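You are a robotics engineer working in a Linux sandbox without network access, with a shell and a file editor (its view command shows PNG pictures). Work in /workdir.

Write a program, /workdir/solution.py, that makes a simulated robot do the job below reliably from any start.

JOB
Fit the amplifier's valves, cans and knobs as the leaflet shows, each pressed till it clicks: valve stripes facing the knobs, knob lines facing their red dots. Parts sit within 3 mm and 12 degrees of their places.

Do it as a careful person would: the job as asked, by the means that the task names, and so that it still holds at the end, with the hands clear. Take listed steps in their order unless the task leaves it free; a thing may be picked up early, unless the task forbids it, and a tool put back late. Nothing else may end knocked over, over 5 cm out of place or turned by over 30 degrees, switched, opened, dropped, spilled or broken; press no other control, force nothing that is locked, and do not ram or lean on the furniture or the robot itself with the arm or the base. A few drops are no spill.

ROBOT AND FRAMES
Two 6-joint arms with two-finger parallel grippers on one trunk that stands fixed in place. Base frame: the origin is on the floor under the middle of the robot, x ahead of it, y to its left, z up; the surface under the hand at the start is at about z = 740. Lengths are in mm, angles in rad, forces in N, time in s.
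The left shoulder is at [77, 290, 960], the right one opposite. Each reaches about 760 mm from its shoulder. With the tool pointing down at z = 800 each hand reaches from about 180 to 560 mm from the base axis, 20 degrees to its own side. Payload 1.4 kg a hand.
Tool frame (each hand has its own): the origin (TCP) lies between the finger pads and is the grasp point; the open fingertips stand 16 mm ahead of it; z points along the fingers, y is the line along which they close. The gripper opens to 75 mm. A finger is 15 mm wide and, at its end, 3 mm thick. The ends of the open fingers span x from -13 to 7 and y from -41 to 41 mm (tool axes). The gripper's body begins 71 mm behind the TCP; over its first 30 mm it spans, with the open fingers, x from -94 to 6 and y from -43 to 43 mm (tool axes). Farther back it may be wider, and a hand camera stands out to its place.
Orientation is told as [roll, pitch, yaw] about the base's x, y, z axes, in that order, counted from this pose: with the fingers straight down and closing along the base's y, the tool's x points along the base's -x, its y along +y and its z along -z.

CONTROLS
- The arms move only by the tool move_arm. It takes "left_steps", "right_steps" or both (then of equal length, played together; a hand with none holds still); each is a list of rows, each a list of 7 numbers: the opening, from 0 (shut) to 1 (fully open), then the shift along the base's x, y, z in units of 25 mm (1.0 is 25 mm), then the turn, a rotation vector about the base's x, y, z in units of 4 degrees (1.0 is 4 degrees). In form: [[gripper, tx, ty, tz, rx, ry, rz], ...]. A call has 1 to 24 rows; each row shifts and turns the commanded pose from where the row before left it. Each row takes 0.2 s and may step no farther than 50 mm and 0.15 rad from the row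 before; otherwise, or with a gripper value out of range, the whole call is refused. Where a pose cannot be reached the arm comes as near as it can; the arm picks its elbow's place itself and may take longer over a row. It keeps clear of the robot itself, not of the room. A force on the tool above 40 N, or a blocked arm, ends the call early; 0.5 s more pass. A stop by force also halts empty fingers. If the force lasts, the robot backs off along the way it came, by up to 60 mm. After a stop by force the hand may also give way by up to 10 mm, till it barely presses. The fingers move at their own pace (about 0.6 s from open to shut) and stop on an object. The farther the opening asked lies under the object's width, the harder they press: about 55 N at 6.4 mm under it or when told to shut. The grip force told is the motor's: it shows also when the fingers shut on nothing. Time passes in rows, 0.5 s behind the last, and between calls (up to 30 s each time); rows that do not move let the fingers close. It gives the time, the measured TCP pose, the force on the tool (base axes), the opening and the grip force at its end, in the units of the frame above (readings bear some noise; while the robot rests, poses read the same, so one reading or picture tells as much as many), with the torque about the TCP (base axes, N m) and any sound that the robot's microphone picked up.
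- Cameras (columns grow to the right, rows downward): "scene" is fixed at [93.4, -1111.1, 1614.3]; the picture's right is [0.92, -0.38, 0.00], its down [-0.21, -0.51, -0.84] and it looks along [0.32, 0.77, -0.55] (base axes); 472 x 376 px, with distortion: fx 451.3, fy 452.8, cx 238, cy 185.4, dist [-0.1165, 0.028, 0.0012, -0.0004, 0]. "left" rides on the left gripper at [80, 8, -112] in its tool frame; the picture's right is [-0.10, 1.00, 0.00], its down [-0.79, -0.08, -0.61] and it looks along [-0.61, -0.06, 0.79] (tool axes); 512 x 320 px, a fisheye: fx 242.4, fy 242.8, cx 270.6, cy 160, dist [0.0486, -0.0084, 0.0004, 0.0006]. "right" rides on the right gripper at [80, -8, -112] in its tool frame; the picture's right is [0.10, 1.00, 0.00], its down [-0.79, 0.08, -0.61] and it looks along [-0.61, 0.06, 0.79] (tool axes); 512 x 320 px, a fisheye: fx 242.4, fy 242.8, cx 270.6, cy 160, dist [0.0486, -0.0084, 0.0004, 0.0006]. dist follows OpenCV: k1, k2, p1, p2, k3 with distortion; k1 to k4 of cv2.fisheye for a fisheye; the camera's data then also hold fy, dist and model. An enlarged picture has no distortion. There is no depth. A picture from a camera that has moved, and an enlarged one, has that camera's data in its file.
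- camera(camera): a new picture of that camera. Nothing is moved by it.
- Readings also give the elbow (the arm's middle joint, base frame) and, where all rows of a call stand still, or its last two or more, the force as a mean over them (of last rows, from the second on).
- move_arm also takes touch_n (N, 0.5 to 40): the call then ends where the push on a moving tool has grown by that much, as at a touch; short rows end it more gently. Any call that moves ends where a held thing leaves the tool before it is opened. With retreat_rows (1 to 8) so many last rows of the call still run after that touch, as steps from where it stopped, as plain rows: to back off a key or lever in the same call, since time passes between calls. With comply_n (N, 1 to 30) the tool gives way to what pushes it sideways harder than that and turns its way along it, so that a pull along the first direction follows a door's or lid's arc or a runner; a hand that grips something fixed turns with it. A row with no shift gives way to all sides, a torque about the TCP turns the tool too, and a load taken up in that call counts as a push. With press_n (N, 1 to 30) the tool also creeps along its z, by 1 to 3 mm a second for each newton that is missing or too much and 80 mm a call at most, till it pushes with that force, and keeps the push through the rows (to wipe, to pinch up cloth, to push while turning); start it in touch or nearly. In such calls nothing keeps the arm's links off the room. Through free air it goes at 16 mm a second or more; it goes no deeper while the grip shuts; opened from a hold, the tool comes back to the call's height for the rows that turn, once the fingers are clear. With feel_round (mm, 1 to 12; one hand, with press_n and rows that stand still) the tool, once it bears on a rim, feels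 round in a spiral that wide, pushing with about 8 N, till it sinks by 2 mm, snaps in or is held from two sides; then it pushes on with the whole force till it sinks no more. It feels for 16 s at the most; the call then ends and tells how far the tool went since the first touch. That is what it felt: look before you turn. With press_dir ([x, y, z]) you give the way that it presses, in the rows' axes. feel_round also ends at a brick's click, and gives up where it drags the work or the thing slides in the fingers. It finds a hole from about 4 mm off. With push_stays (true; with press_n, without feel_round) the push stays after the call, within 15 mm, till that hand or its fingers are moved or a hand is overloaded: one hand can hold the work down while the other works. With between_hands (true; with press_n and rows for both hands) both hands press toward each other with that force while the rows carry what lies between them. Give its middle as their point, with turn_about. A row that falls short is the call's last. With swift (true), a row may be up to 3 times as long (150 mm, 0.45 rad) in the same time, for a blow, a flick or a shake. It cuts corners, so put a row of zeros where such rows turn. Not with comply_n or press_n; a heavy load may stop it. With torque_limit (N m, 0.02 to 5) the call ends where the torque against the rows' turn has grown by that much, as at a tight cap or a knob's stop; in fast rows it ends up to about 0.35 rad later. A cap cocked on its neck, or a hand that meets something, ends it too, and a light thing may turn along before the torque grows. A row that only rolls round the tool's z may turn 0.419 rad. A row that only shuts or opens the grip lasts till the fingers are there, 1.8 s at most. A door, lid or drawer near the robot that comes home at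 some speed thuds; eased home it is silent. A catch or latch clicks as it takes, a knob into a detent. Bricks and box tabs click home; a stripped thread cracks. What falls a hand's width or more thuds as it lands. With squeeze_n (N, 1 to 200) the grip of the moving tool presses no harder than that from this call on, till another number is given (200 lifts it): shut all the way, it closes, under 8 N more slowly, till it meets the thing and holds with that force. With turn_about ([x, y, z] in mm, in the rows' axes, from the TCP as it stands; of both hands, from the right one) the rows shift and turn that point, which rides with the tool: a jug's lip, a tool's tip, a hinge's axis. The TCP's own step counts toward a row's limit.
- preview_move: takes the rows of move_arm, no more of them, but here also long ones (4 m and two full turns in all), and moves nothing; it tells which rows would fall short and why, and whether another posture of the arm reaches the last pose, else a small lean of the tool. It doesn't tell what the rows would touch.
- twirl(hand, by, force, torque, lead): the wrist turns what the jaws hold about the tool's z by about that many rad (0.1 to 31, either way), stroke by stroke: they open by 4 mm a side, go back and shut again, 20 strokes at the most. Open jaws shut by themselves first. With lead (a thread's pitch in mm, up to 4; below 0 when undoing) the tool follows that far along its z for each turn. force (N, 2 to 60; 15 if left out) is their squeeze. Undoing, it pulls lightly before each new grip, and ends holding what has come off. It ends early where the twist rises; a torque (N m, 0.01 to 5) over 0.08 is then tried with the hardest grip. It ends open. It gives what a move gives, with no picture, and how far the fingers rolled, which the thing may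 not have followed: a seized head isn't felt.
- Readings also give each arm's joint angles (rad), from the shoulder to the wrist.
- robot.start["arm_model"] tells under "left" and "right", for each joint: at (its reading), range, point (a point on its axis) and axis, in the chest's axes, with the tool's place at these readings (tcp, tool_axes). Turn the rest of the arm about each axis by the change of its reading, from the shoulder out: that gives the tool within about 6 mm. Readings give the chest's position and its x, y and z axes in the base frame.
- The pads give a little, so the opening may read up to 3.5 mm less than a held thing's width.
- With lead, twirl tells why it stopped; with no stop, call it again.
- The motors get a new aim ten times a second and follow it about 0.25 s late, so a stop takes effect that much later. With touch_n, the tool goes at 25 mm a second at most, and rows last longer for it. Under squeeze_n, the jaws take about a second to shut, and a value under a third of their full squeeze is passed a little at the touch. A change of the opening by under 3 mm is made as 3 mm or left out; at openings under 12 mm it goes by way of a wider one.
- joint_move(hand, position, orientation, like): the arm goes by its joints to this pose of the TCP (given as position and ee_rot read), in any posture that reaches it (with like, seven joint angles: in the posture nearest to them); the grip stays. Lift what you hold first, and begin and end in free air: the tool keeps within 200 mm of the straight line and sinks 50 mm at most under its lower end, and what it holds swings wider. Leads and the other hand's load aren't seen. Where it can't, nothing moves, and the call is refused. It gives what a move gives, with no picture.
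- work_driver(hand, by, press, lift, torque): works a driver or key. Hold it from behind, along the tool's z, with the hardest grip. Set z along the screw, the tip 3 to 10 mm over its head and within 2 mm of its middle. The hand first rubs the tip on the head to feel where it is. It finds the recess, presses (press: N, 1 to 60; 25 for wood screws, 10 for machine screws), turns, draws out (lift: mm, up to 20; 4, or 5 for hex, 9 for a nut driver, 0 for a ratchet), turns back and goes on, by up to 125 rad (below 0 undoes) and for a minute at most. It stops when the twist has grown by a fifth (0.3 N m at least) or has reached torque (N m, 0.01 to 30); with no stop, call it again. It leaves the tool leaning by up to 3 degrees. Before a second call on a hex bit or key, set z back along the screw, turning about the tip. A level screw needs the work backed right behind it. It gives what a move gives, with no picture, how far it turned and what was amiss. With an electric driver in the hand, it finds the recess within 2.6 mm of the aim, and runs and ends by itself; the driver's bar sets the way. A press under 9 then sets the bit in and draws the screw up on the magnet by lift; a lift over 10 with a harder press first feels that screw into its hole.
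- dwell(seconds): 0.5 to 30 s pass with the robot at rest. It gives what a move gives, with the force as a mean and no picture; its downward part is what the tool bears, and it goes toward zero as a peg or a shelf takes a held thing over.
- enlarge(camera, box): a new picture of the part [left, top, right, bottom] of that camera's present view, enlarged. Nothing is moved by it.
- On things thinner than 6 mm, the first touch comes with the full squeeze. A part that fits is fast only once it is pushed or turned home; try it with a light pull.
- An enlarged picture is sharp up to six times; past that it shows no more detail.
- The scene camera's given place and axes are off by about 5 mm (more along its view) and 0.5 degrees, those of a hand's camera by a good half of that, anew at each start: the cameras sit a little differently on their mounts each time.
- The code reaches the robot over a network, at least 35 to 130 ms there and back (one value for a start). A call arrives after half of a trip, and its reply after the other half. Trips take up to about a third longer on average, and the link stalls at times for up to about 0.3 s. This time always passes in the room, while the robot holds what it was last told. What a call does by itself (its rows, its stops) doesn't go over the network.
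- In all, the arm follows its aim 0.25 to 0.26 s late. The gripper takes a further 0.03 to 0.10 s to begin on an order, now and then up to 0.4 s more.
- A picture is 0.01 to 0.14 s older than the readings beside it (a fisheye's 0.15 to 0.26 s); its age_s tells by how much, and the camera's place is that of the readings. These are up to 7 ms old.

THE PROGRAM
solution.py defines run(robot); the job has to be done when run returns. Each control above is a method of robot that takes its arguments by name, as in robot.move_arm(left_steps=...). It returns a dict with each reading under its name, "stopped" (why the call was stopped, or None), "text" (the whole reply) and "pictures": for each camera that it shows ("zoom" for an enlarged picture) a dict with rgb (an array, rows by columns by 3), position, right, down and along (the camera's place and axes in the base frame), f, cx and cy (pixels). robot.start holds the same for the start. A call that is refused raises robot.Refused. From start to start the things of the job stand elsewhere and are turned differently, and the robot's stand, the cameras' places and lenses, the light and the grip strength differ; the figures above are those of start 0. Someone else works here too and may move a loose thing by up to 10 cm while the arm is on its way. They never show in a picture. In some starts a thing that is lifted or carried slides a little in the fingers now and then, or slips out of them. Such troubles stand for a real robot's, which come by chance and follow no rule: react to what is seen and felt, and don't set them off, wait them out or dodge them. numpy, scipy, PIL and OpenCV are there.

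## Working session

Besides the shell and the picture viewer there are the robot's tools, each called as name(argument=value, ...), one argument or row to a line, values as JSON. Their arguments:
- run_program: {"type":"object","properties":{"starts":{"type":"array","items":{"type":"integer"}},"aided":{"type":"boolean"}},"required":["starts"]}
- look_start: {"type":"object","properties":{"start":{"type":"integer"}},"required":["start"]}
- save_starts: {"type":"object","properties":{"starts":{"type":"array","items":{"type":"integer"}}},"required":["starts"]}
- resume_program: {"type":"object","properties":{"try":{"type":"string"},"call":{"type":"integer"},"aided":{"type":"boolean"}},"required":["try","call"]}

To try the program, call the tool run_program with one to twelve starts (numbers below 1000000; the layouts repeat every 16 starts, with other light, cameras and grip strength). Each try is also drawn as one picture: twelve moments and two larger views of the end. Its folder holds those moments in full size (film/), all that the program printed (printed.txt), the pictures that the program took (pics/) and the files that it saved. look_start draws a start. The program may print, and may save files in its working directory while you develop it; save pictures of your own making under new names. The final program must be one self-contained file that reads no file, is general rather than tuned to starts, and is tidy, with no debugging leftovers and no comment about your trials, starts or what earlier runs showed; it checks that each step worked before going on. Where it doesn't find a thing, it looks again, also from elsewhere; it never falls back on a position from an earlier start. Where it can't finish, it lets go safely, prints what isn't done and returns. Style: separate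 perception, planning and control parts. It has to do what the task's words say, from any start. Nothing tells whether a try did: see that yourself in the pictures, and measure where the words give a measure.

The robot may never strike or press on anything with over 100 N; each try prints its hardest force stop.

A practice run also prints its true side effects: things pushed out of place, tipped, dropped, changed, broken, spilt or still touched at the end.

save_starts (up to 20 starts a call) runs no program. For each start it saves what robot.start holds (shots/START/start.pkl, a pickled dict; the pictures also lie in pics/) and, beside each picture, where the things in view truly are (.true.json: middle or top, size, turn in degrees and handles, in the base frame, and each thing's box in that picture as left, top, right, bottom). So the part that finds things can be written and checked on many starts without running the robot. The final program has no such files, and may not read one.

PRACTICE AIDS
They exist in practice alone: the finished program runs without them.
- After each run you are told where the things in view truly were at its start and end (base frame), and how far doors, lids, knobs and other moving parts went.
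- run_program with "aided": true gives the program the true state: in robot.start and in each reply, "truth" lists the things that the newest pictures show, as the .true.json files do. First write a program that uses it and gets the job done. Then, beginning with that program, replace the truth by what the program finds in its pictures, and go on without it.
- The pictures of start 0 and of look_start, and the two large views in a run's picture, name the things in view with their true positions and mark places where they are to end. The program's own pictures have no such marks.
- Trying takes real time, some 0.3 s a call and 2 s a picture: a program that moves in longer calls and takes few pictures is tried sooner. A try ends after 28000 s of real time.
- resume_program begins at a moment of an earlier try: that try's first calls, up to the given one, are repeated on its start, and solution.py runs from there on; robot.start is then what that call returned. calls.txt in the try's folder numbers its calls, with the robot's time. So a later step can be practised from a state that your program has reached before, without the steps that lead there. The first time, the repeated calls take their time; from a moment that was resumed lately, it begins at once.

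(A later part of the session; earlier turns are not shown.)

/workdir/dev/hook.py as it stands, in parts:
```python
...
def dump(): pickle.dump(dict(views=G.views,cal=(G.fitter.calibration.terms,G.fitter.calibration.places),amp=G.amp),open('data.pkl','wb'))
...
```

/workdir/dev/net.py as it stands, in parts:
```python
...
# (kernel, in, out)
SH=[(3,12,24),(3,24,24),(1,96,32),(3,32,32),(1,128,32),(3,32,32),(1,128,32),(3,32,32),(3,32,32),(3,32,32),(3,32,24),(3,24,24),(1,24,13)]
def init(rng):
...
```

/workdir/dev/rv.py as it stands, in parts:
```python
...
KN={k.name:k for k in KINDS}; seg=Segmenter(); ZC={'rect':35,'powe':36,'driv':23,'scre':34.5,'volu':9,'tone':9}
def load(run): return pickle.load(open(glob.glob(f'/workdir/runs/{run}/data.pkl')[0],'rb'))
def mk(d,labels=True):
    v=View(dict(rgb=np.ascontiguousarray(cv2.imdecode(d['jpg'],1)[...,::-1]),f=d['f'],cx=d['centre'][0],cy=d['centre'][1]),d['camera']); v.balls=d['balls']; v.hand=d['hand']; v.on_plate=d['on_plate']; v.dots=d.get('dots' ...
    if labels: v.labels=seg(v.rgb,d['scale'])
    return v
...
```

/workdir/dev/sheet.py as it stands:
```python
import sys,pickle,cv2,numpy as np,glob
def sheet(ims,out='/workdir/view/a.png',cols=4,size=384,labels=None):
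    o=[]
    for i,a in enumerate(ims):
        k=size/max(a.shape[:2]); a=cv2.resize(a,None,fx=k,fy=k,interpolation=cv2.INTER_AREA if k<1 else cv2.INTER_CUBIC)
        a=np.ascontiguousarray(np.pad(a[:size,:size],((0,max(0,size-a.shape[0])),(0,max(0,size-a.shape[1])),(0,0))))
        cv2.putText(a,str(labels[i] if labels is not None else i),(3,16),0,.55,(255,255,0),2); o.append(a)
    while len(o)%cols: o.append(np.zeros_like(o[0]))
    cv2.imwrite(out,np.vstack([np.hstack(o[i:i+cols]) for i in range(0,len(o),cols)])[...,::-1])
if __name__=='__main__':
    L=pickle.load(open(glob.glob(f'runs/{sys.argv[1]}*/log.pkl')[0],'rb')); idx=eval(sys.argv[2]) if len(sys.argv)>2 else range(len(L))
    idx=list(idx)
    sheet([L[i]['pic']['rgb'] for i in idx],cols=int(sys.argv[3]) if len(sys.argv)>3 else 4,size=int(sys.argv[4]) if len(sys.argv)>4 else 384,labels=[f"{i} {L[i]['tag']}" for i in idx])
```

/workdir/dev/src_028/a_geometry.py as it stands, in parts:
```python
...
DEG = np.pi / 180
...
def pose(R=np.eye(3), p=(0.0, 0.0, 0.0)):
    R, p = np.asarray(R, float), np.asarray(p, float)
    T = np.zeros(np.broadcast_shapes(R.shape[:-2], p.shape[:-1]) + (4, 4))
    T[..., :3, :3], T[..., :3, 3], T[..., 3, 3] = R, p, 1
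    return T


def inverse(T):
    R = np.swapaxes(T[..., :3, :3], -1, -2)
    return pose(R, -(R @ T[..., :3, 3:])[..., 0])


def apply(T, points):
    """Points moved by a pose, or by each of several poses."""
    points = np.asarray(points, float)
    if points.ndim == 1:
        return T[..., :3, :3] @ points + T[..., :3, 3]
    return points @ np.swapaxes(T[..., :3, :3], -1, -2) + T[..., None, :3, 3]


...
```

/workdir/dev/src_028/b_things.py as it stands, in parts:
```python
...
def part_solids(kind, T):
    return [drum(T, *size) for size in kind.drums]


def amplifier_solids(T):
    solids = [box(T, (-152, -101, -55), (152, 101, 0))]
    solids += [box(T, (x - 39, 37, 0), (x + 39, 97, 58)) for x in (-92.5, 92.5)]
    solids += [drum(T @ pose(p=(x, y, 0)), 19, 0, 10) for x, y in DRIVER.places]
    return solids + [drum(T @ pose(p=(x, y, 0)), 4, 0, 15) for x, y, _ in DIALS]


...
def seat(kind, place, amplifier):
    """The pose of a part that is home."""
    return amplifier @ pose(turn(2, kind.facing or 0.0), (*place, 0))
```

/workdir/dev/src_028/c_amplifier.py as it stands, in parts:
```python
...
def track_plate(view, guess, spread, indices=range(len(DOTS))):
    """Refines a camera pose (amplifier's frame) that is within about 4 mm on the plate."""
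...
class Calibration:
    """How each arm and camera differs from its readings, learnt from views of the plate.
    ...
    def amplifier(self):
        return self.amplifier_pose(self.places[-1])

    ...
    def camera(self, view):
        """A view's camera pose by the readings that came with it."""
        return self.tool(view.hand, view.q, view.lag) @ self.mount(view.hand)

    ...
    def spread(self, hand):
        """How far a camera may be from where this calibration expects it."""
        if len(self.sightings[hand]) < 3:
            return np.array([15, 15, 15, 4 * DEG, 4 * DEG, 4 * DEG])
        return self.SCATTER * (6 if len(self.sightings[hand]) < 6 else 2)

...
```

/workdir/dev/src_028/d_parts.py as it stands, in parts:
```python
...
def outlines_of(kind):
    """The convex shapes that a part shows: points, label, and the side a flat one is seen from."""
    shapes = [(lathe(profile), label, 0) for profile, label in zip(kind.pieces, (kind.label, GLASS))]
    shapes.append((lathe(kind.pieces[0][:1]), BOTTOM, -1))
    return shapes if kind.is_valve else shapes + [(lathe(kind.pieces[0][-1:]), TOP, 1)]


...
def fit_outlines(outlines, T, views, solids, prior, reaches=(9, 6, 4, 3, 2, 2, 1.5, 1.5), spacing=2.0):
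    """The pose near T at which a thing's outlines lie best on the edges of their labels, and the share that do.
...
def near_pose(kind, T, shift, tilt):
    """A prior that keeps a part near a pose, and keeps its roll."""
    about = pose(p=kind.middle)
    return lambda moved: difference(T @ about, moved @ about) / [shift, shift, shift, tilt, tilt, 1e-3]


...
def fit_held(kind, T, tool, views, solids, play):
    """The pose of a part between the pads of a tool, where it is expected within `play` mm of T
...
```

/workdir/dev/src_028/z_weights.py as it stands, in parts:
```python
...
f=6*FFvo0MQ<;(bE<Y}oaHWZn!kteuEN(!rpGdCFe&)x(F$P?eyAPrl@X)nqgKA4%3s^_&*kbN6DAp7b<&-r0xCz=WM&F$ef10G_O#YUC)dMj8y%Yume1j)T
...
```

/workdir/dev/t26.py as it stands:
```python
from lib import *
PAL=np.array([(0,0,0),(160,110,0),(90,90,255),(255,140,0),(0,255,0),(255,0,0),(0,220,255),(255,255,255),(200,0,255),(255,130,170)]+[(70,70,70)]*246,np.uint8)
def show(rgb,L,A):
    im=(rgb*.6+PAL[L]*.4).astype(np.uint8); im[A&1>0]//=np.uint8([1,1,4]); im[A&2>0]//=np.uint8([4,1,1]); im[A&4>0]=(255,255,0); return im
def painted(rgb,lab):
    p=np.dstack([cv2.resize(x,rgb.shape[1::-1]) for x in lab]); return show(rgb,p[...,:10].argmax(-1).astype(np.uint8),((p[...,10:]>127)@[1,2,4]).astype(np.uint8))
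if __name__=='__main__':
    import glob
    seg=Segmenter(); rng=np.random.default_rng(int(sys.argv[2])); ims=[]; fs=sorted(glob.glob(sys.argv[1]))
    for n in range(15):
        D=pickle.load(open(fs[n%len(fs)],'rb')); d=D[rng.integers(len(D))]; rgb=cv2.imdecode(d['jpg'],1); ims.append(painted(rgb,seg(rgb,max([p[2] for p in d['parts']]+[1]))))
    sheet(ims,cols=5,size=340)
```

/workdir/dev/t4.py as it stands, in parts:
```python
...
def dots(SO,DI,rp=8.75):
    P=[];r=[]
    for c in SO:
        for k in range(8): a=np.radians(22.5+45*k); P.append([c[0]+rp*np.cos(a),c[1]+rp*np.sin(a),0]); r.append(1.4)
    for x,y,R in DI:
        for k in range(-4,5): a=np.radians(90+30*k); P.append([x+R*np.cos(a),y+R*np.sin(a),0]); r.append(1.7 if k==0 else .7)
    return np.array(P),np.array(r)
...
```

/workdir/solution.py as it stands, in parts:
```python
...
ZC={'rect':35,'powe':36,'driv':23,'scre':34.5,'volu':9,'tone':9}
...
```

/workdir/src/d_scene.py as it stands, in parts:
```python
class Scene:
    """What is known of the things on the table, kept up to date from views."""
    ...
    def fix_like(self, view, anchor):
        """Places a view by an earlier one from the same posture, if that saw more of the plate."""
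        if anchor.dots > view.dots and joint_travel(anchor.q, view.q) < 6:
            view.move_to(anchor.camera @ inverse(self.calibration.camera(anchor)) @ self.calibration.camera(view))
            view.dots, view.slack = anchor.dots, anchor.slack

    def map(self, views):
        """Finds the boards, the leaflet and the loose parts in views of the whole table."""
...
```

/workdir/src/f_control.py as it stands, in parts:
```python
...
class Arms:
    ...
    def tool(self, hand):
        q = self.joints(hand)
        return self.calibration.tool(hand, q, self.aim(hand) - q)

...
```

View /workdir/view/a.png

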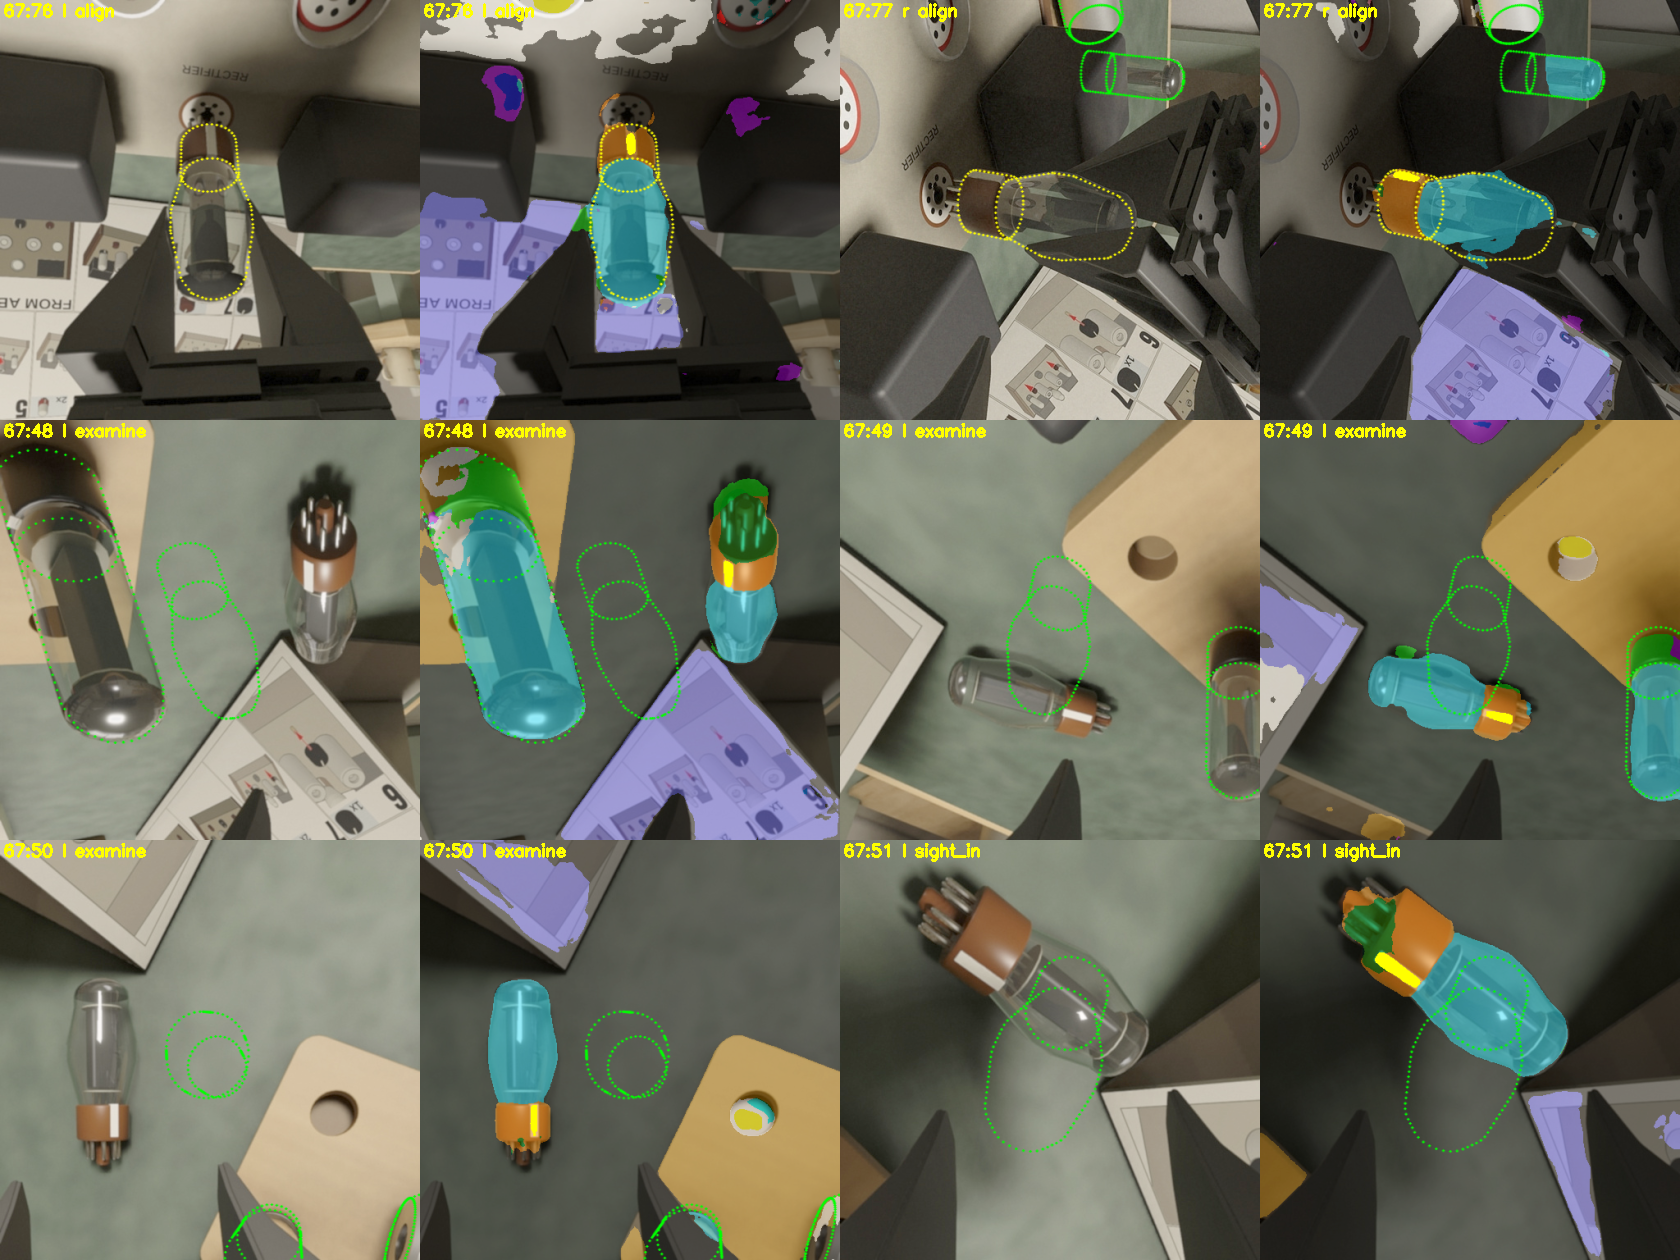

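```bash
cd /workdir/dev; cat > t53.py <<'E'
import os; os.environ['OMP_NUM_THREADS']='1'
from lib import *
import glob
rng=np.random.default_rng(int(sys.argv[2])); D=[d for f in sorted(glob.glob(sys.argv[1])) for d in pickle.load(open(f,'rb')) if d['src'][2]]; ims=[];labs=[]
COL=np.array([(0,0,0),(200,160,40),(150,150,255),(255,120,0),(0,200,0),(255,0,0),(0,200,255),(255,255,255),(160,0,200),(255,120,160)]+[(60,60,60)]*246,np.uint8)
for k in rng.choice(len(D),40,replace=False):
    d=D[k]; rgb=cv2.imdecode(d['jpg'],1); lab=cv2.imdecode(d['lab'],1); g=(255*(rgb/255.)**.7).astype(np.uint8); L=lab[...,0]; e=(L!=np.roll(L,1,0))|(L!=np.roll(L,1,1)); e=cv2.dilate(e.astype(np.uint8),np.ones((2,2)))>0; g[L==255]=g[L==255]//2+np.array([0,0,90],np.uint8); g[e&(L!=0)&(L!=255)]=COL[L[e&(L!=0)&(L!=255)]]; g[(lab[...,1]>>2&1)>0]=(255,255,0)
    ims.append(np.ascontiguousarray(g[96:416,96:416])); labs.append(f"{d['src'][0][-2:]}:{d['src'][1]}")
sheet(ims,cols=8,size=230,labels=labs)
E
python t53.py "/workdir/train/030_*.pkl" 1; cat render.py | head -70
```

```text
from label2 import *
CLS={'rectifier valve':3,'power valve':4,'driver valve':5,'screening can':7,'volume knob':8,'tone knob':9}  # 0 other 1 board 2 leaflet 6 glass
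def poly(v,P,hull=True):
    c=apply(inverse(v.camera),P); m=np.zeros(tuple(v.size[::-1]),np.uint8)
    if c[:,2].max()<15: return m>0
    if c[:,2].min()<15:
        a,b=P[c[:,2]>=15],P[c[:,2]<15]; za,zb=c[c[:,2]>=15,2],c[c[:,2]<15,2]; t=((za[:,None]-15)/(za[:,None]-zb))[...,None]; P=np.vstack([a,(a[:,None]*(1-t)+b*t).reshape(-1,3)])
    U=np.clip(v.project(P),-8000,8000).astype(np.float32); H=cv2.convexHull(U)[:,0]; lo=np.clip(H.min(0),0,v.size).astype(int); hi=np.clip(H.max(0)+2,0,v.size).astype(int)
    if (hi<=lo).any(): return m>0
    big=np.zeros(tuple((hi-lo)[::-1]*4),np.uint8); cv2.fillConvexPoly(big,np.round(((H-lo+.5)*4-.5)*16).astype(np.int32),255,cv2.LINE_8,4)
    m[lo[1]:hi[1],lo[0]:hi[0]]=cv2.resize(big,tuple(hi-lo),interpolation=cv2.INTER_AREA); return m>150
def hit_box(o,d,s):
    oo=apply(inverse(s.pose),o); dd=d@s.pose[:3,:3]; dd=np.where(abs(dd)<1e-9,1e-9,dd); a,b=(-np.array(s.half)-oo)/dd,(np.array(s.half)-oo)/dd; return np.minimum(a,b).max(-1)
def hit_turned(o,d,T,prof):
    oo=apply(inverse(T),o); dd=d@T[:3,:3]; t0=-(oo-[0,0,prof[:,1].mean()])@dd.T; ts=t0[:,None]+np.arange(-55,55,1.5); P=oo+dd[:,None]*ts[...,None]
    g=np.maximum(np.hypot(P[...,0],P[...,1])-np.interp(P[...,2],prof[:,1],prof[:,0]),np.maximum(prof[0,1]-P[...,2],P[...,2]-prof[-1,1])); return ts[np.arange(len(ts)),np.argmin(np.maximum(g,0),1)]
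def band(m,r):
    k=cv2.getStructuringElement(cv2.MORPH_ELLIPSE,(2*int(r+.5)+1,)*2); return cv2.morphologyEx(m.astype(np.uint8),cv2.MORPH_GRADIENT,k)>0
def corners(s): return apply(s.pose,np.array(list(itertools.product((-1,1),repeat=3)))*s.half)
def render(v,amp,boards,leaf,parts,robot=None):
    """parts: (kind,T,shift,sure,mark) with mark = angle | 'low' | None"""
    sh=tuple(v.size[::-1]); L=np.zeros(sh,np.uint8); Z=np.full(sh,1e4,np.float32); A=np.zeros(sh,np.uint8); ID=np.full(sh,-1); o=v.camera[:3,3]; grid=np.stack(np.meshgrid(np.arange(sh[1]),np.arange(sh[0])),-1)
    def put(m,z,c,i=-1):
        w=np.zeros(sh,bool); w[m]=z<Z[m]; Z[m]=np.minimum(Z[m],z); L[w]=c; A[w]=0; ID[w]=i; return w
    def far(P): return np.linalg.norm(P-o)
    if leaf is not None:
        P=apply(leaf,np.array([(x,y,z) for x in (-210,210) for y,z in ((-96.5,0),(37.5,265),(96.5,0))])); L[poly(v,P)]=255; m=poly(v,P[[0,1,3,4]]); L[m]=2; L[band(m,6*v.scale(P[[0,1,3,4]].mean(0))+1)]=255
    for b in boards:
        P=apply(b,np.vstack([10*CIRCLE[::3]+(x,y,z) for x in (-55,55) for y in (-90,90) for z in (-18,0)])); m=poly(v,P); put(m,hit_box(o,v.rays(grid[m]),board_solid(b))+6,1); L[band(m,min(2*v.scale(b[:3,3]),8)+.5)]=255
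    for s in amplifier_solids(amp)[:3]:
        m=poly(v,corners(s))
        if m.any():
            bd=band(m,min(3*v.scale(s.pose[:3,3]),12))&(L>0); put(m,hit_box(o,v.rays(grid[m]),s)+3,0); L[bd]=255
    for j,(kind,T,s,sure,mark) in sorted(enumerate(parts),key=lambda p:-far(apply(p[1][1],p[1][0].middle))):
        c=apply(T,kind.middle)
        if apply(inverse(v.camera),c)[2]<30 or not v.inside(v.project(c),-60*v.scale(c)): continue
        w=turned(v,s); eye=apply(inverse(T),o); whole=np.zeros(sh,bool); z0=Z.copy()
        if kind.is_valve and not (T[2,2]>.99 and min(abs(T[2,3]-758),abs(T[2,3]-795))<3):
            m=poly(w,apply(T,lathe(np.array([(10.3,-12.),(10.3,0)])))); L[m&(L>0)]=255
        for n,prof in enumerate(kind.pieces):
            m=poly(w,apply(T,lathe(prof)))
            if m.any():
                st=np.flatnonzero(m.ravel()); sub=st[::3]; z=np.interp(st,sub,hit_turned(o,w.rays(grid.reshape(-1,2)[sub]),T,prof)); whole|=put(m,z,6 if n else CLS[kind.name],j)
        if kind.is_valve and T[2,2]>.99 and abs(T[2,3]-795)<12 and kind is DRIVER and np.linalg.norm(apply(inverse(amp),T[:3,3])[:2]-np.array(DRIVER.places),axis=1).min()<5:
            L[poly(w,apply(pose(p=(*T[:2,3],795)),lathe(np.array([(19,0),(19,9.)]))))&(L==CLS[kind.name])]=255
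        me=(ID==j)&(L==CLS[kind.name]); R=kind.pieces[0][0,0]
        if not kind.is_valve and eye[2]>kind.top: A[poly(w,apply(T,kind.pieces[0][-1,0]*CIRCLE+kind.top*UP))&me]|=1
        if eye[2]<0: A[poly(w,apply(T,R*CIRCLE))&me]|=2
        if kind is not CAN:
            if mark is None: A[me]|=8
            elif kind.is_valve:
                h=kind.pieces[0][-1,1]; strip=lambda a,b: apply(T,np.array([(15.4*np.cos(t),15.4*np.sin(t),z) for t in (a,b) for z in (1,h)])); face=lambda a: unit(eye-15*np.array([np.cos(a),np.sin(a),.6]))@(np.cos(a),np.sin(a),0)
                if mark=='low':
                    for a in np.arange(0,360,10)*DEG:
                        if (T[:3,:3]@(np.cos(a),np.sin(a),0))[2]<.35 and face(a)>-.1: A[poly(w,strip(a-.12,a+.12))]|=8
                elif face(mark)>-.15:
                    m=poly(w,strip(mark-.143,mark+.143)); A[m&(ID==j)]|=4 if face(mark)>.1 else 8
            elif eye[2]>kind.top: A[poly(w,apply(T@pose(turn(2,mark)),np.array([(x,y,18.2) for x in (2,R-.5) for y in (-1.4,1.4)])))&(ID==j)]|=4
        if not sure: bd=band(whole,1.8*v.scale(c)); L[bd]=255; A[whole]|=8
    if v.balls is not None:
        C=apply(inverse(v.camera),v.balls[0]); fr=np.zeros(sh,bool); core=np.zeros(sh,bool)
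        for P,c,r in zip(v.balls[0],C,v.balls[1]):
            if c[2]<5 or np.linalg.norm(c)<r+2 or not v.inside(v.project(P),-3*r*v.f/c[2]): continue
            Tt=along_axis(P-o,P); k=np.linalg.norm(c)/np.sqrt(c@c-r*r); m=poly(v,apply(Tt,CIRCLE[::4]*(r*k+1.5+.06*r))); fr|=m&(np.linalg.norm(c)-r-2<Z)
        L[fr&(L>0)]=255
        for P in v.balls[0][:50].reshape(2,25,3).tolist()+v.balls[0][70:120].reshape(2,25,3).tolist():
            P=np.array(P)
            for ids in ([0,2,7,16,19,17,14,11,8,5,3],[17,19,22,20]):
                Q=P[ids]; m=poly(v,Q); n=unit(np.cross(Q[1]-Q[0],Q[2]-Q[0]) if len(ids)==4 else np.cross(P[16]-P[0],P[14]-P[2])); dd=v.rays(grid[m])@n; t=(Q.mean(0)-o)@n/np.where(abs(dd)<1e-3,1e-3,dd)
                w=np.zeros(sh,bool); w[m]=np.clip(t,np.linalg.norm(Q-o,axis=1).min(),np.linalg.norm(Q-o,axis=1).max())<Z[m]-6; L[w]=0; A[w]=0
```

View /workdir/view/a.png

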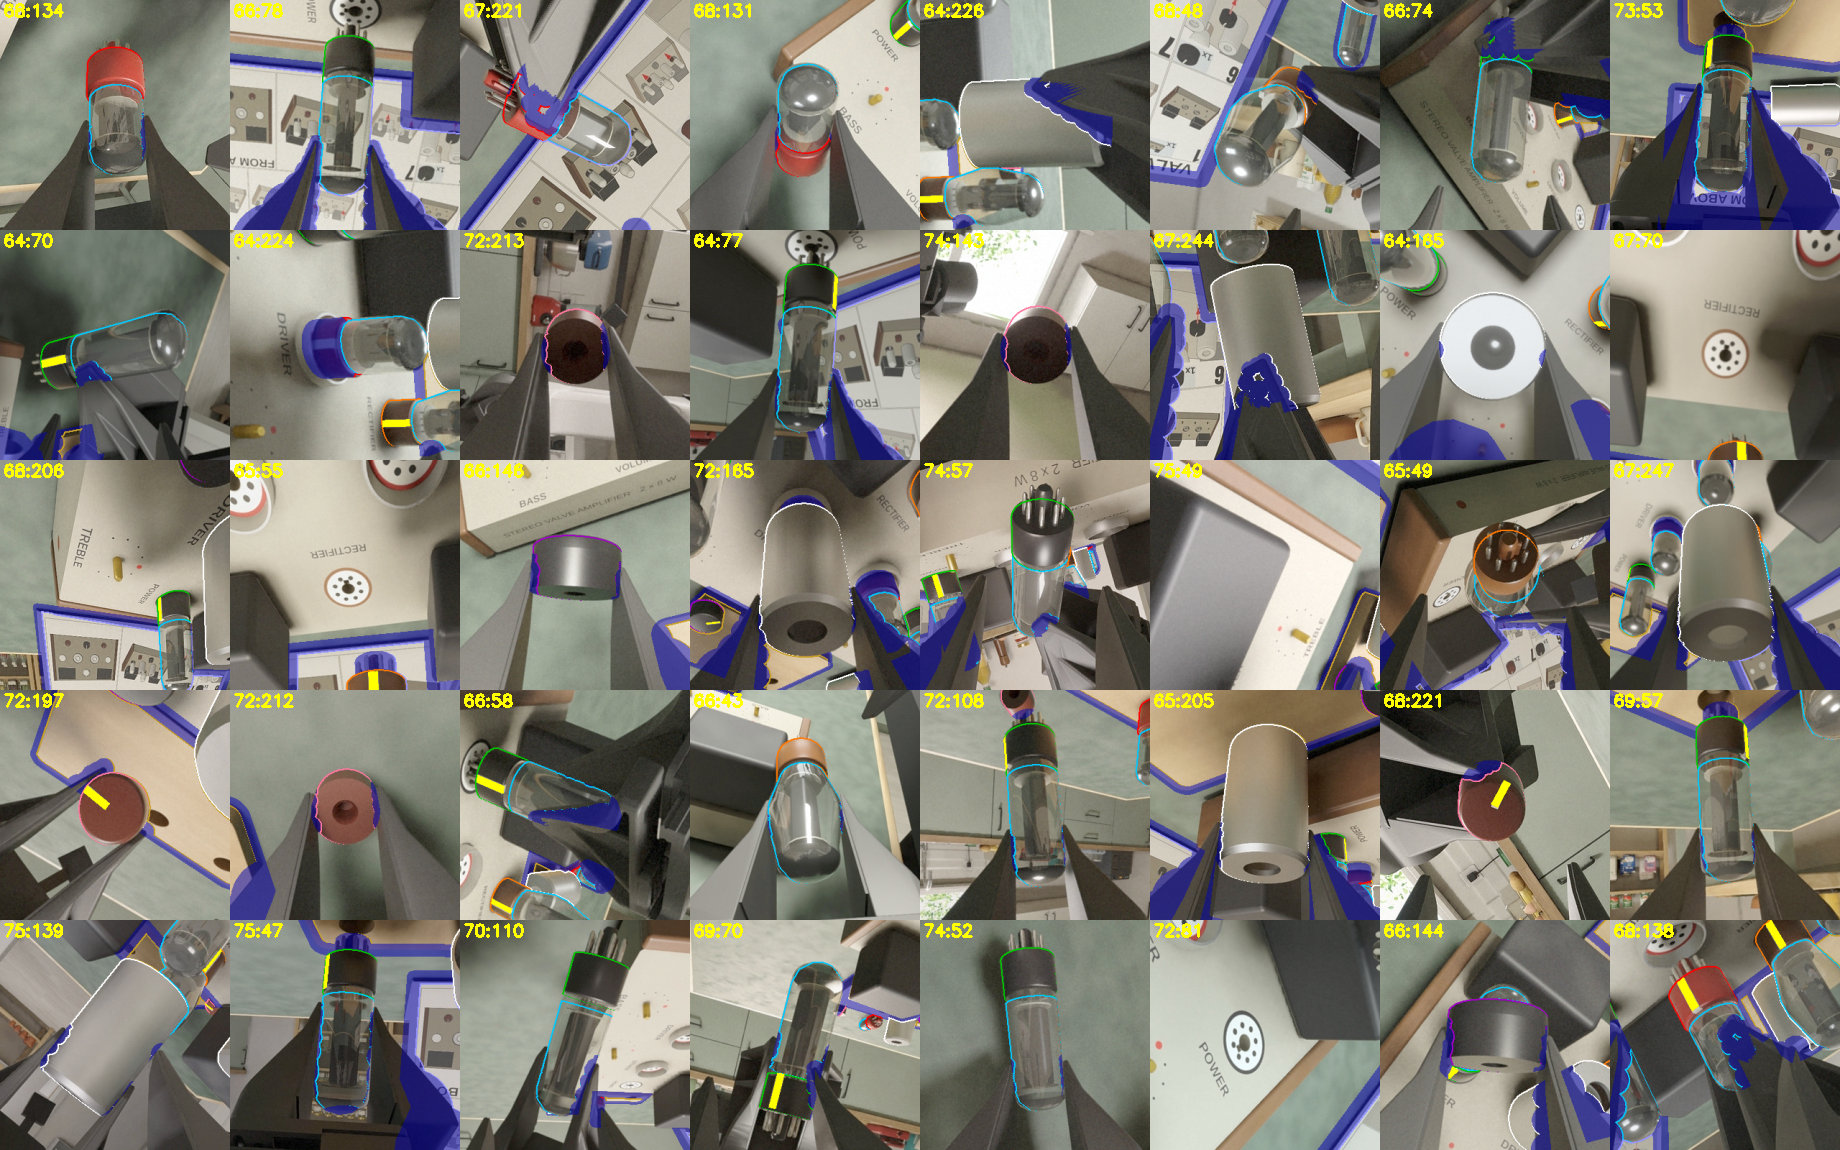

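```bash
cd /workdir/dev; grep -rhs "net.py net" /tmp/bash_jobs.*/*/* 2>/dev/null | head -5; head -3 net4.log net3.log; cat pack.py; python - <<'E'
import pickle,numpy as np
P=pickle.load(open('net4.pkl.raw','rb')); print([round(float(np.linalg.norm(p,axis=0).mean()),2) for p in P[::3]])
E
```

```text
==> net4.log <==
2503 78258
500 90 [0.5638 0.0248 0.017  0.0073]
1000 190 [0.6374 0.0282 0.0168 0.0079]

==> net3.log <==
1056 78258
500 89 [0.3883 0.0184 0.0111 0.0039]
1000 179 [0.4297 0.0196 0.0106 0.004 ]
import pickle,sys,lzma,base64,numpy as np
P=pickle.load(open(sys.argv[1],'rb')); lv=int(sys.argv[2]) if len(sys.argv)>2 else 6; raw=b''
for i,(w,b) in enumerate(zip(P[::2],P[1::2])):
    step=np.maximum(np.sqrt((w**2).mean(0))/(lv*(4 if i in (0,12) else 1)),np.abs(w).max(0)/120).astype('<f2')+np.float16(1e-6)
    raw+=step.astype('<f2').tobytes()+b.astype('<f2').tobytes()+np.round(w/step.astype(float)).astype(np.int8).tobytes()
s=base64.b85encode(lzma.compress(raw,filters=[dict(id=lzma.FILTER_LZMA2,lc=0,lp=0,pb=0,preset=9)])).decode()
open('/workdir/src/z_weights.py','w').write('# '+'='*86+'\n# The segmenter\'s weights\n# '+'='*86+'\n\nWEIGHTS = """\n'+'\n'.join(s[i:i+120] for i in range(0,len(s),120))+'\n"""\n'); print(len(s))
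[1.49, 1.11, 1.14, 1.09, 1.01, 1.08, 0.98, 1.06, 1.06, 1.31, 1.09, 1.33, 2.14]
```

```bash
cd /workdir/dev; python - <<'E'
import re
s=open('net.py').read()
s=s.replace("SH=[(3,12,24),(3,24,24),(1,96,32),(3,32,32),(1,128,32),(3,32,32),(1,128,32),(3,32,32),(3,32,32),(3,32,32),(3,32,24),(3,24,24),(1,24,13)]","SH=[(3,12,24),(3,24,24),(1,96,56),(3,56,56),(1,224,56),(3,56,56),(1,224,56),(3,56,56),(3,56,56),(3,56,56),(3,56,24),(3,24,24),(1,24,13)]")
open('net.py','w').write(s)
import pickle,numpy as np, net
P=pickle.load(open('net4.pkl.raw','rb')); rng=np.random.default_rng(0); Q=[]
for i,(k,c,o) in enumerate(net.SH):
    w,b,g=P[3*i:3*i+3]; grp=k*k*(4 if i in (0,2,4,6) else 1); c1=k*k*c//grp; w=w.reshape(grp,-1,w.shape[1]); c0,o0=w.shape[1:]
    W=rng.normal(size=(grp,c1,o))/np.sqrt(grp*c1); W[:,:,:o0]*=.03; W[:,:c0,:o0]=w
    Q+=[W.reshape(-1,o).astype('f4'),np.r_[b,np.full(o-o0,np.median(b))].astype('f4'),np.r_[g,np.full(o-o0,np.median(g))].astype('f4')]
pickle.dump(Q,open('net4w.pkl.raw','wb')); print(sum(q.size for q in Q))
E
nohup nice -n 15 python net.py net5.pkl 15000 0.01 net4w.pkl > net5.log 2>&1 &
cat > t54.py <<'E'
"""hover fits offline: python t54.py RUN idx idx"""
from rv import *
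AMPS=pickle.load(open('/workdir/dev/amps.pkl','rb'))
D=load(sys.argv[1]); cal=Calibration(); cal.terms,cal.places=D['cal']
A=min(AMPS.values(),key=lambda A:np.linalg.norm(A-D['amp']))
for i in map(int,sys.argv[2:]):
    d=D['views'][i]; v=mk(d); amp=d['amp']; h,n,g,tool,_,_=d['held']; kind=KN[n]; T=tool@inverse(g); W=amp@inverse(A)
    c=apply(T,(0,0,ZC[n[:4]])); ts=[apply(W,np.array(t['centre'],float)) for t in d['truth'] if t['name']==n]; t=min(ts,key=lambda t:np.linalg.norm(t-c))
    print(i,v.hand,d['dots'],'cam',v.camera[:3,3].round(),'vs calib',(v.camera[:3,3]-cal.camera(v)[:3,3]).round(1),'at part',(apply(v.camera@inverse(cal.camera(v)),c)-c).round(1),'truth-held',(t-c).round(1), 'oracle-held',(apply(d['oracle'],(0,0,ZC[n[:4]]))-c).round(1) if 'oracle' in d else '', 'amp',(amp[:3,3]-cal.amplifier[:3,3]).round(1))
    fix=track_plate(v,inverse(amp)@v.camera,cal.spread(v.hand))
    if fix: print('   refix',len(fix.dots),sorted(fix.dots.tolist()),(apply(amp@fix.camera@inverse(v.camera),c)-c).round(1))
    for j in range(1):
        T2,sh=fit_outlines(outlines_of(kind),T,[v],amplifier_solids(amp),near_pose(kind,T,3,.001),(4,3,2,1.5,1.5,1.5)); print('   alone',(T2-T)[:3,3].round(1),round(sh,2))
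E
python t54.py 030_start67 71 72 73 74 75 76 77
```

```text
198066
71 right 16 cam [ 349. -132.  983.] vs calib [-0.2  0.   0.2] at part [-0.   0.   0.9] truth-held [-1.9  0.   0.9] oracle-held  amp [-0.  0.  0.]
   refix 16 [0, 1, 2, 3, 4, 5, 6, 7, 25, 26, 32, 33, 34, 35, 36, 37] [-0.  0. -0.]
   alone [0.5 2.3 0.1] 0.59
72 left 6 cam [403.  52. 925.] vs calib [-0.2 -0.1  0.3] at part [-0.2 -0.   0.4] truth-held [-1.8 -1.1  0.5] oracle-held [-1.4 -0.2  0.6] amp [-0.  0.  0.]
   refix 6 [0, 1, 3, 4, 5, 7] [-0.  -0.3  0.5]
   alone [0.5 0.6 0.7] 0.45
73 right 9 cam [ 349. -132.  983.] vs calib [0.3 0.1 0.2] at part [0.2 0.3 0.6] truth-held [-1.8 -1.1  0.5] oracle-held [-1.4 -0.2  0.6] amp [-0.  0.  0.]
   refix 9 [0, 1, 3, 4, 5, 7, 25, 26, 27] [ 0.1 -0.2 -0.1]
   alone [ 2.1  3.7 -1.1] 0.49
74 left 5 cam [403.  53. 918.] vs calib [-0.1 -0.4 -0.5] at part [-0.2 -0.5 -0.6] truth-held [-2.1 -2.7 -0.9] oracle-held [-1.6 -1.9 -0.7] amp [-0.  0.  0.]
   refix 5 [4, 5, 6, 25, 26] [ 0.1  0.3 -0. ]
   alone [ 1.7 -0.2 -3.5] 0.48
75 right 8 cam [ 348. -132.  983.] vs calib [-0.2  0.2  0.1] at part [-0.1  0.4  0.6] truth-held [-2.1 -2.7 -0.9] oracle-held [-1.6 -1.9 -0.7] amp [-0.  0.  0.]
   refix 8 [4, 5, 6, 25, 26, 27, 34, 35] [ 0.   0.1 -0. ]
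   alone [ 1.1  1.9 -2.9] 0.44
76 left 5 cam [405.  56. 926.] vs calib [-0.5 -0.8  0.2] at part [-0.5 -1.1  0.1] truth-held [-3.3 -3.8  2.4] oracle-held [-2.8 -2.9  2.7] amp [-0.  0.  0.]
   refix 5 [3, 4, 5, 6, 26] [-0.   0.6 -0. ]
   alone [-0.3 -1.2  1.6] 0.46
77 right 6 cam [ 348. -131.  983.] vs calib [0.3 0.5 0.1] at part [0.1 0.7 0.2] truth-held [-3.3 -3.8  2.4] oracle-held [-2.8 -2.9  2.7] amp [-0.  0.  0.]
   refix 6 [4, 5, 6, 25, 26, 27] [ 0.4  0.5 -0.1]
   alone [0.5 0.9 1.1] 0.49
```

```bash
cd /workdir/dev; cat > t55.py <<'E'
"""hover benchmark: python t55.py make RUNGLOB | python t55.py"""
from rv import *
def cases(pat):
    out=[]
    for p in sorted(glob.glob(f'/workdir/runs/{pat}/data.pkl')):
        D=pickle.load(open(p,'rb')); V=D['views']; cal=Calibration(); cal.terms,cal.places=D['cal']; n={}
        for i,d in enumerate(V):
            if d['tag'].endswith('align') and d['hand']==d['held'][0] and 'oracle' in d:
                key=(d['held'][1],len(d['fitted'])); n[key]=n.get(key,0)+1
                if n[key]>3: continue
                vs=[mk(d)]
                if i+1<len(V) and V[i+1]['tag'].endswith('align') and V[i+1]['hand']!=d['hand']:
                    vs.append(mk(V[i+1])); a=next(e for e in V[i::-1] if e['tag'].endswith('approach')); vs[1].anchor=mk(a,False); vs[1].anchor.slack=.2 if a['dots']>=12 else .5
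                for v in vs: v.slack=.2 if v.dots>=12 else .5
                S=Scene.__new__(Scene); S.calibration=cal
                if len(vs)>1: S.fix_like(vs[1],vs[1].anchor); vs[1].anchor=None
                for v in vs: v.slack=v.slack if v.dots else 1.5; v.jpg=v.d['jpg']; v.sc=v.d['scale']; v.rgb=None; v.d=None
                sol=amplifier_solids(d['amp'])+[s for k,pl in d['fitted'] for s in part_solids(KN[k],seat(KN[k],pl,d['amp']))]
                out.append(dict(src=(p.split('/')[-2][-2:],i),kind=d['held'][1],tool=d['held'][3],T=d['held'][3]@inverse(d['held'][2]),views=vs,sol=sol,oracle=d['oracle'],first=n[key]==1))
    return out
def evaluate(C,verbose=False):
    E={}
    for c in C:
        kind=KN[c['kind']]; T,score,sight=fit_held(kind,c['T'],c['tool'],c['views'],c['sol'],3 if c['first'] else 1.5); d=(T-c['oracle'])[:3]; f=d@(0,0,-7*kind.is_valve,1)
        E.setdefault(c['kind'][:4],[]).append((np.hypot(*f[:2]),abs(f[2]),np.linalg.norm(d[:,2])/DEG,score))
        if verbose and np.hypot(*f[:2])>1.6: print(c['src'],c['kind'],f.round(1),(d[:,2]/DEG).round(1),round(score,2),[v.dots for v in c['views']])
    for k,e in E.items(): e=np.array(e); print(f"  {k} n{len(e)} xy {np.percentile(e[:,0],[50,75,90]).round(2)} z {np.percentile(e[:,1],[50,90]).round(1)} tilt {np.percentile(e[:,2],[50,90]).round(1)} score {np.percentile(e[:,3],[5,50]).round(2)}")
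if __name__=='__main__':
    if len(sys.argv)>2: pickle.dump(cases(sys.argv[2]),open('/tmp/hover.pkl','wb'))
    C=pickle.load(open('/tmp/hover.pkl','rb')); evaluate(C,'-v' in sys.argv)
    y=np.array([(inverse(c['tool'])@c['oracle']@pose(p=KN[c['kind']].middle))[1,2:] for c in C]); print('in pads: tilt sd',y[:,0].std()/DEG,'y sd',y[:,1].std())
E
time python t55.py make "030_*"; cat net5.log; cat /workdir/runs/030_*/out.txt | grep -A12 " fit [rpdsvt]" | grep -m200 "let_in\| fit [rpdsvt]" | awk '/ fit /{k=$4; f=1; next} f{n[k]++; if($0~/True/)t[k]++; f=0} END{for(k in n)print k,t[k]"/"n[k]}'
```

```text
  rect n26 xy [1.04 1.85 3.11] z [0.3 1.4] tilt [1.4 2.4] score [0.8 0.9]
  powe n53 xy [1.75 2.62 5.43] z [0.7 2.4] tilt [1.4 3.4] score [0.78 0.87]
  driv n44 xy [0.67 0.98 1.14] z [0.3 1. ] tilt [1.2 2.3] score [0.9  0.93]
  scre n38 xy [1.32 2.21 3.49] z [0.7 2.2] tilt [1.5 4.2] score [0.55 0.83]
  volu n10 xy [0.39 0.64 0.76] z [0.6 1.1] tilt [2.1 2.7] score [0.9  0.95]
  tone n20 xy [0.45 1.07 1.78] z [0.3 1.8] tilt [2.3 3.4] score [0.77 0.88]
in pads: tilt sd 0.839192182722655 y sd 0.6166041576922745
4362 198066
volume 3/3
driver 12/16
tone 6/6
power 8/25
rectifier 7/11
screening 18/23
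real	1m36.370s
user	1m17.403s
sys	0m17.387s
```

```bash
cd /workdir/dev; cat edges.py; python t55.py -v | grep "power" | head -30
```

```text
def e_rims(kind):
    if kind.is_valve: return ((15,kind.pieces[0][-1,1],1),(15,0,-1))
    if kind is CAN: return ((20,69,1),(8.5,69,1),(22,0,-1))
    r=kind.width/2; return ((r-.5,17.7,1),(r,0,-1),(4.5,0,-1))
def e_blur(v,sigma):
    key=round(2*np.log2(sigma/.8)); b=getattr(v,'blurs',{})
    if key not in b: v.blurs=b={key:cv2.GaussianBlur(np.log(v.rgb+np.float32(12)),(0,0),.8*2**(key/2))}
    return b[key]
def contour(kind,T,view,spacing=2.0):
    eye=apply(inverse(T),view.camera[:3,3]); lines=[hull_points(view,T,lathe(p),spacing) for p in kind.pieces]; trust=[np.ones(len(p)) for p,_ in lines]
    if kind.is_valve:
        base=kind.pieces[0][-1,1]; facing=lines[0][0][:,:2]@unit(eye[:2])
        trust[0][(lines[0][0][:,2]>base-.5)&(facing<0)]=.3; trust[0][(lines[0][0][:,2]<.5)&(facing>0)&(eye[2]<0)]=0; trust[1]=.6*(lines[1][0][:,2]>base+5)
    for radius,height,side in e_rims(kind):
        if (eye[2]-height)*side>.12*np.hypot(*eye[:2]):
            lines.append(hull_points(view,T,lathe([(radius,height)]),spacing)); near=lines[-1][0][:,:2]@unit(eye[:2])>.3*radius; trust.append(.7*(near|(radius<kind.width/2-4)))
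    trust=np.concatenate(trust)
    return *(np.vstack(c)[trust>0] for c in zip(*lines)),trust[trust>0]
def edge_offsets(view,pixels,normals,scale,reach):
    step=max(reach*scale/4,.6); across=np.arange(-11,12)*step; beside=np.arange(-2,3)*scale*.45
    grid=pixels[:,None,None]+normals[:,None,None]*across[:,None,None]+(normals[:,::-1]*[-1,1])[:,None,None]*beside[:,None]
    profile=sample(e_blur(view,max(.8,.6*step)),grid).mean(2); slope=np.linalg.norm(profile[:,2:]-profile[:,:-2],axis=-1)
    before,at,after=slope[:,:-2],slope[:,1:-1],slope[:,2:]; peak=(at>=before)&(at>after); offset=(across[2:-2]+step*parabola_peak(before,at,after)*peak)/scale
    weight=peak*at**2/(at**2+.15**2)*np.exp(-.5*(offset/reach)**2); total=weight.sum(1)
    return (weight*offset).sum(1)/(total+1e-9),total/(total+.15),weight.max(1)
def fit_part(kind,T,views,solids,prior,reaches=(2,1.4,1,.7,.5,.4,.4),shifts=None,frames=None):
    """edge fit; each view may shift by its slack (mm). frames[v] maps T into view v's world. returns T, share, shifts, per-view share"""
    steps=np.array([1e-2]*3+[1e-4]*3); shifts=np.zeros((len(views),2)) if shifts is None else shifts.copy(); frames=[np.eye(4)]*len(views) if frames is None else frames
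    for stage,reach in enumerate(reaches):
        if stage in (0,len(reaches)-3):
            lines=[]
            for k,view in enumerate(views):
                W=frames[k]@T; points,normals,trust=contour(kind,W,view)
                if len(points):
                    seen=in_sight(view,apply(W,points),solids[k] if isinstance(solids,dict) else solids)
                    if seen.any(): lines.append((k,points[seen],normals[seen],trust[seen],trust[seen].sum()/trust.sum()))
        near=np.array([T]+[nudged(T,s) for s in np.diag(steps)]); misses=np.array([prior(m) for m in near]); J=(misses[1:]-misses[0]).T/steps
        slack=np.repeat([v.slack for v in views],2)**-2.; H=np.diag(np.r_[[1e-3]*3+[1,1,1e6],slack]); H[:6,:6]+=J.T@J; b=np.r_[-J.T@misses[0],-slack*shifts.ravel()]; found=count=0; per=np.zeros((len(views),2))
        for k,points,normals,trust,share in lines:
            view=views[k]; pixels=view.project(apply(frames[k]@near,points)); scale=view.scale(apply(frames[k]@T,kind.middle))
            offset,sure,match=edge_offsets(view,pixels[0]+shifts[k]*scale,normals,scale,reach)
            J=np.zeros((len(points),len(b))); J[:,:5]=(np.sum((pixels[1:]-pixels[0])*normals,-1).T/steps/scale)[:,:5]; J[:,6+2*k:8+2*k]=normals
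            w=sure*trust/(4*reach**2); H,b=H+J.T@(J*w[:,None]),b+J.T@(w*offset); found+=match@trust; count+=trust.sum(); per[k]=match@trust/trust.sum(),share
        x=np.linalg.solve(H,b); T=nudged(T,x[:6]); shifts=shifts+x[6:].reshape(-1,2)
    return T,found/max(count,20),shifts,per
('64', 75) power valve [ 3.2 -4.2 -5. ] [-0.5  0.3  0. ] 0.9 [9, 18]
('64', 77) power valve [ 2.8 -4.7 -5.1] [ 0.2  0.  -0. ] 0.9 [8, 18]
('64', 79) power valve [ 3.5 -5.  -3.9] [-1.5  1.2 -0. ] 0.9 [9, 18]
('65', 127) power valve [ 3.8  1.6 -0.3] [-2.7 -1.1 -0.1] 0.83 [12, 22]
('65', 129) power valve [3.  1.7 0.4] [-3.2 -2.   0.1] 0.89 [14, 22]
('65', 131) power valve [3.  1.6 0.4] [-2.5 -1.3  0.1] 0.88 [13, 22]
('66', 57) power valve [-1.3 -1.6 -0.2] [0.3 1.4 0. ] 0.91 [21, 22]
('66', 59) power valve [-1.3 -1.2 -0.6] [-0.3  0.9  0. ] 0.89 [21, 24]
('66', 80) power valve [ 1.6 -1.9 -2.2] [-0.4  1.  -0. ] 0.85 [11, 14]
('67', 137) power valve [ 1.5 -0.8 -0.9] [ 1.  -2.2  0.1] 0.82 [13, 25]
('67', 139) power valve [ 2.1 -0.8 -0.3] [ 0.5 -1.6  0.1] 0.85 [11, 25]
('67', 202) power valve [ 1.8  1.5 -0.1] [-0.5  0.7 -0. ] 0.89 [10, 21]
('68', 66) power valve [-1.7 -0.2  0.5] [ 1.3 -0.1 -0. ] 0.93 [45, 24]
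('68', 99) power valve [-0.6  3.3 -0.7] [ 0.5 -4.8  0.1] 0.87 [10, 23]
('68', 101) power valve [-1.1  1.7 -0.8] [ 0.9 -3.2  0.1] 0.87 [11, 23]
('69', 83) power valve [1.7 0.9 0.2] [ 0.7 -0.1  0. ] 0.93 [22, 39]
('69', 85) power valve [ 1.7  0.1 -0.4] [ 2.1  1.  -0.1] 0.92 [23, 39]
('70', 56) power valve [ 0.7 -3.  -1.2] [ 3.3  0.7 -0.1] 0.76 [13, 25]
('70', 58) power valve [ 5.  -4.   0.4] [-2.5  2.5  0.2] 0.8 [13, 25]
('70', 60) power valve [ 9.6 -5.3 -1.6] [-7.7  4.2  0.4] 0.85 [11, 25]
('70', 137) power valve [-1.5  1.1  1.8] [-0.1 -0.4  0. ] 0.79 [11, 23]
('70', 139) power valve [-1.3  1.1  2. ] [-0.6 -0.7 -0. ] 0.8 [12, 23]
('72', 82) power valve [ 2.1  1.6 -2.4] [1.2 0.6 0.1] 0.84 [10, 24]
('72', 84) power valve [ 5.2  4.9 -4.3] [-3.1 -3.2  0.2] 0.83 [9, 24]
('72', 86) power valve [ 3.5  4.6 -4.4] [-1.7 -2.4  0.1] 0.86 [10, 24]
('73', 58) power valve [ 2.2 -1.4  0.1] [-1.6  2.4 -0. ] 0.81 [14, 16]
('73', 60) power valve [ 2.2 -1.8 -1.5] [-1.6  2.8  0.1] 0.81 [13, 16]
('74', 65) power valve [-1.8 -1.3  0.5] [ 1.9  1.8 -0. ] 0.81 [25, 23]
('75', 50) power valve [-1.  -1.7 -1.1] [1.8 1.2 0.1] 0.82 [12, 15]
('75', 52) power valve [ 1.5  1.1 -0.9] [-1.8 -2.4  0.1] 0.77 [10, 14]
```

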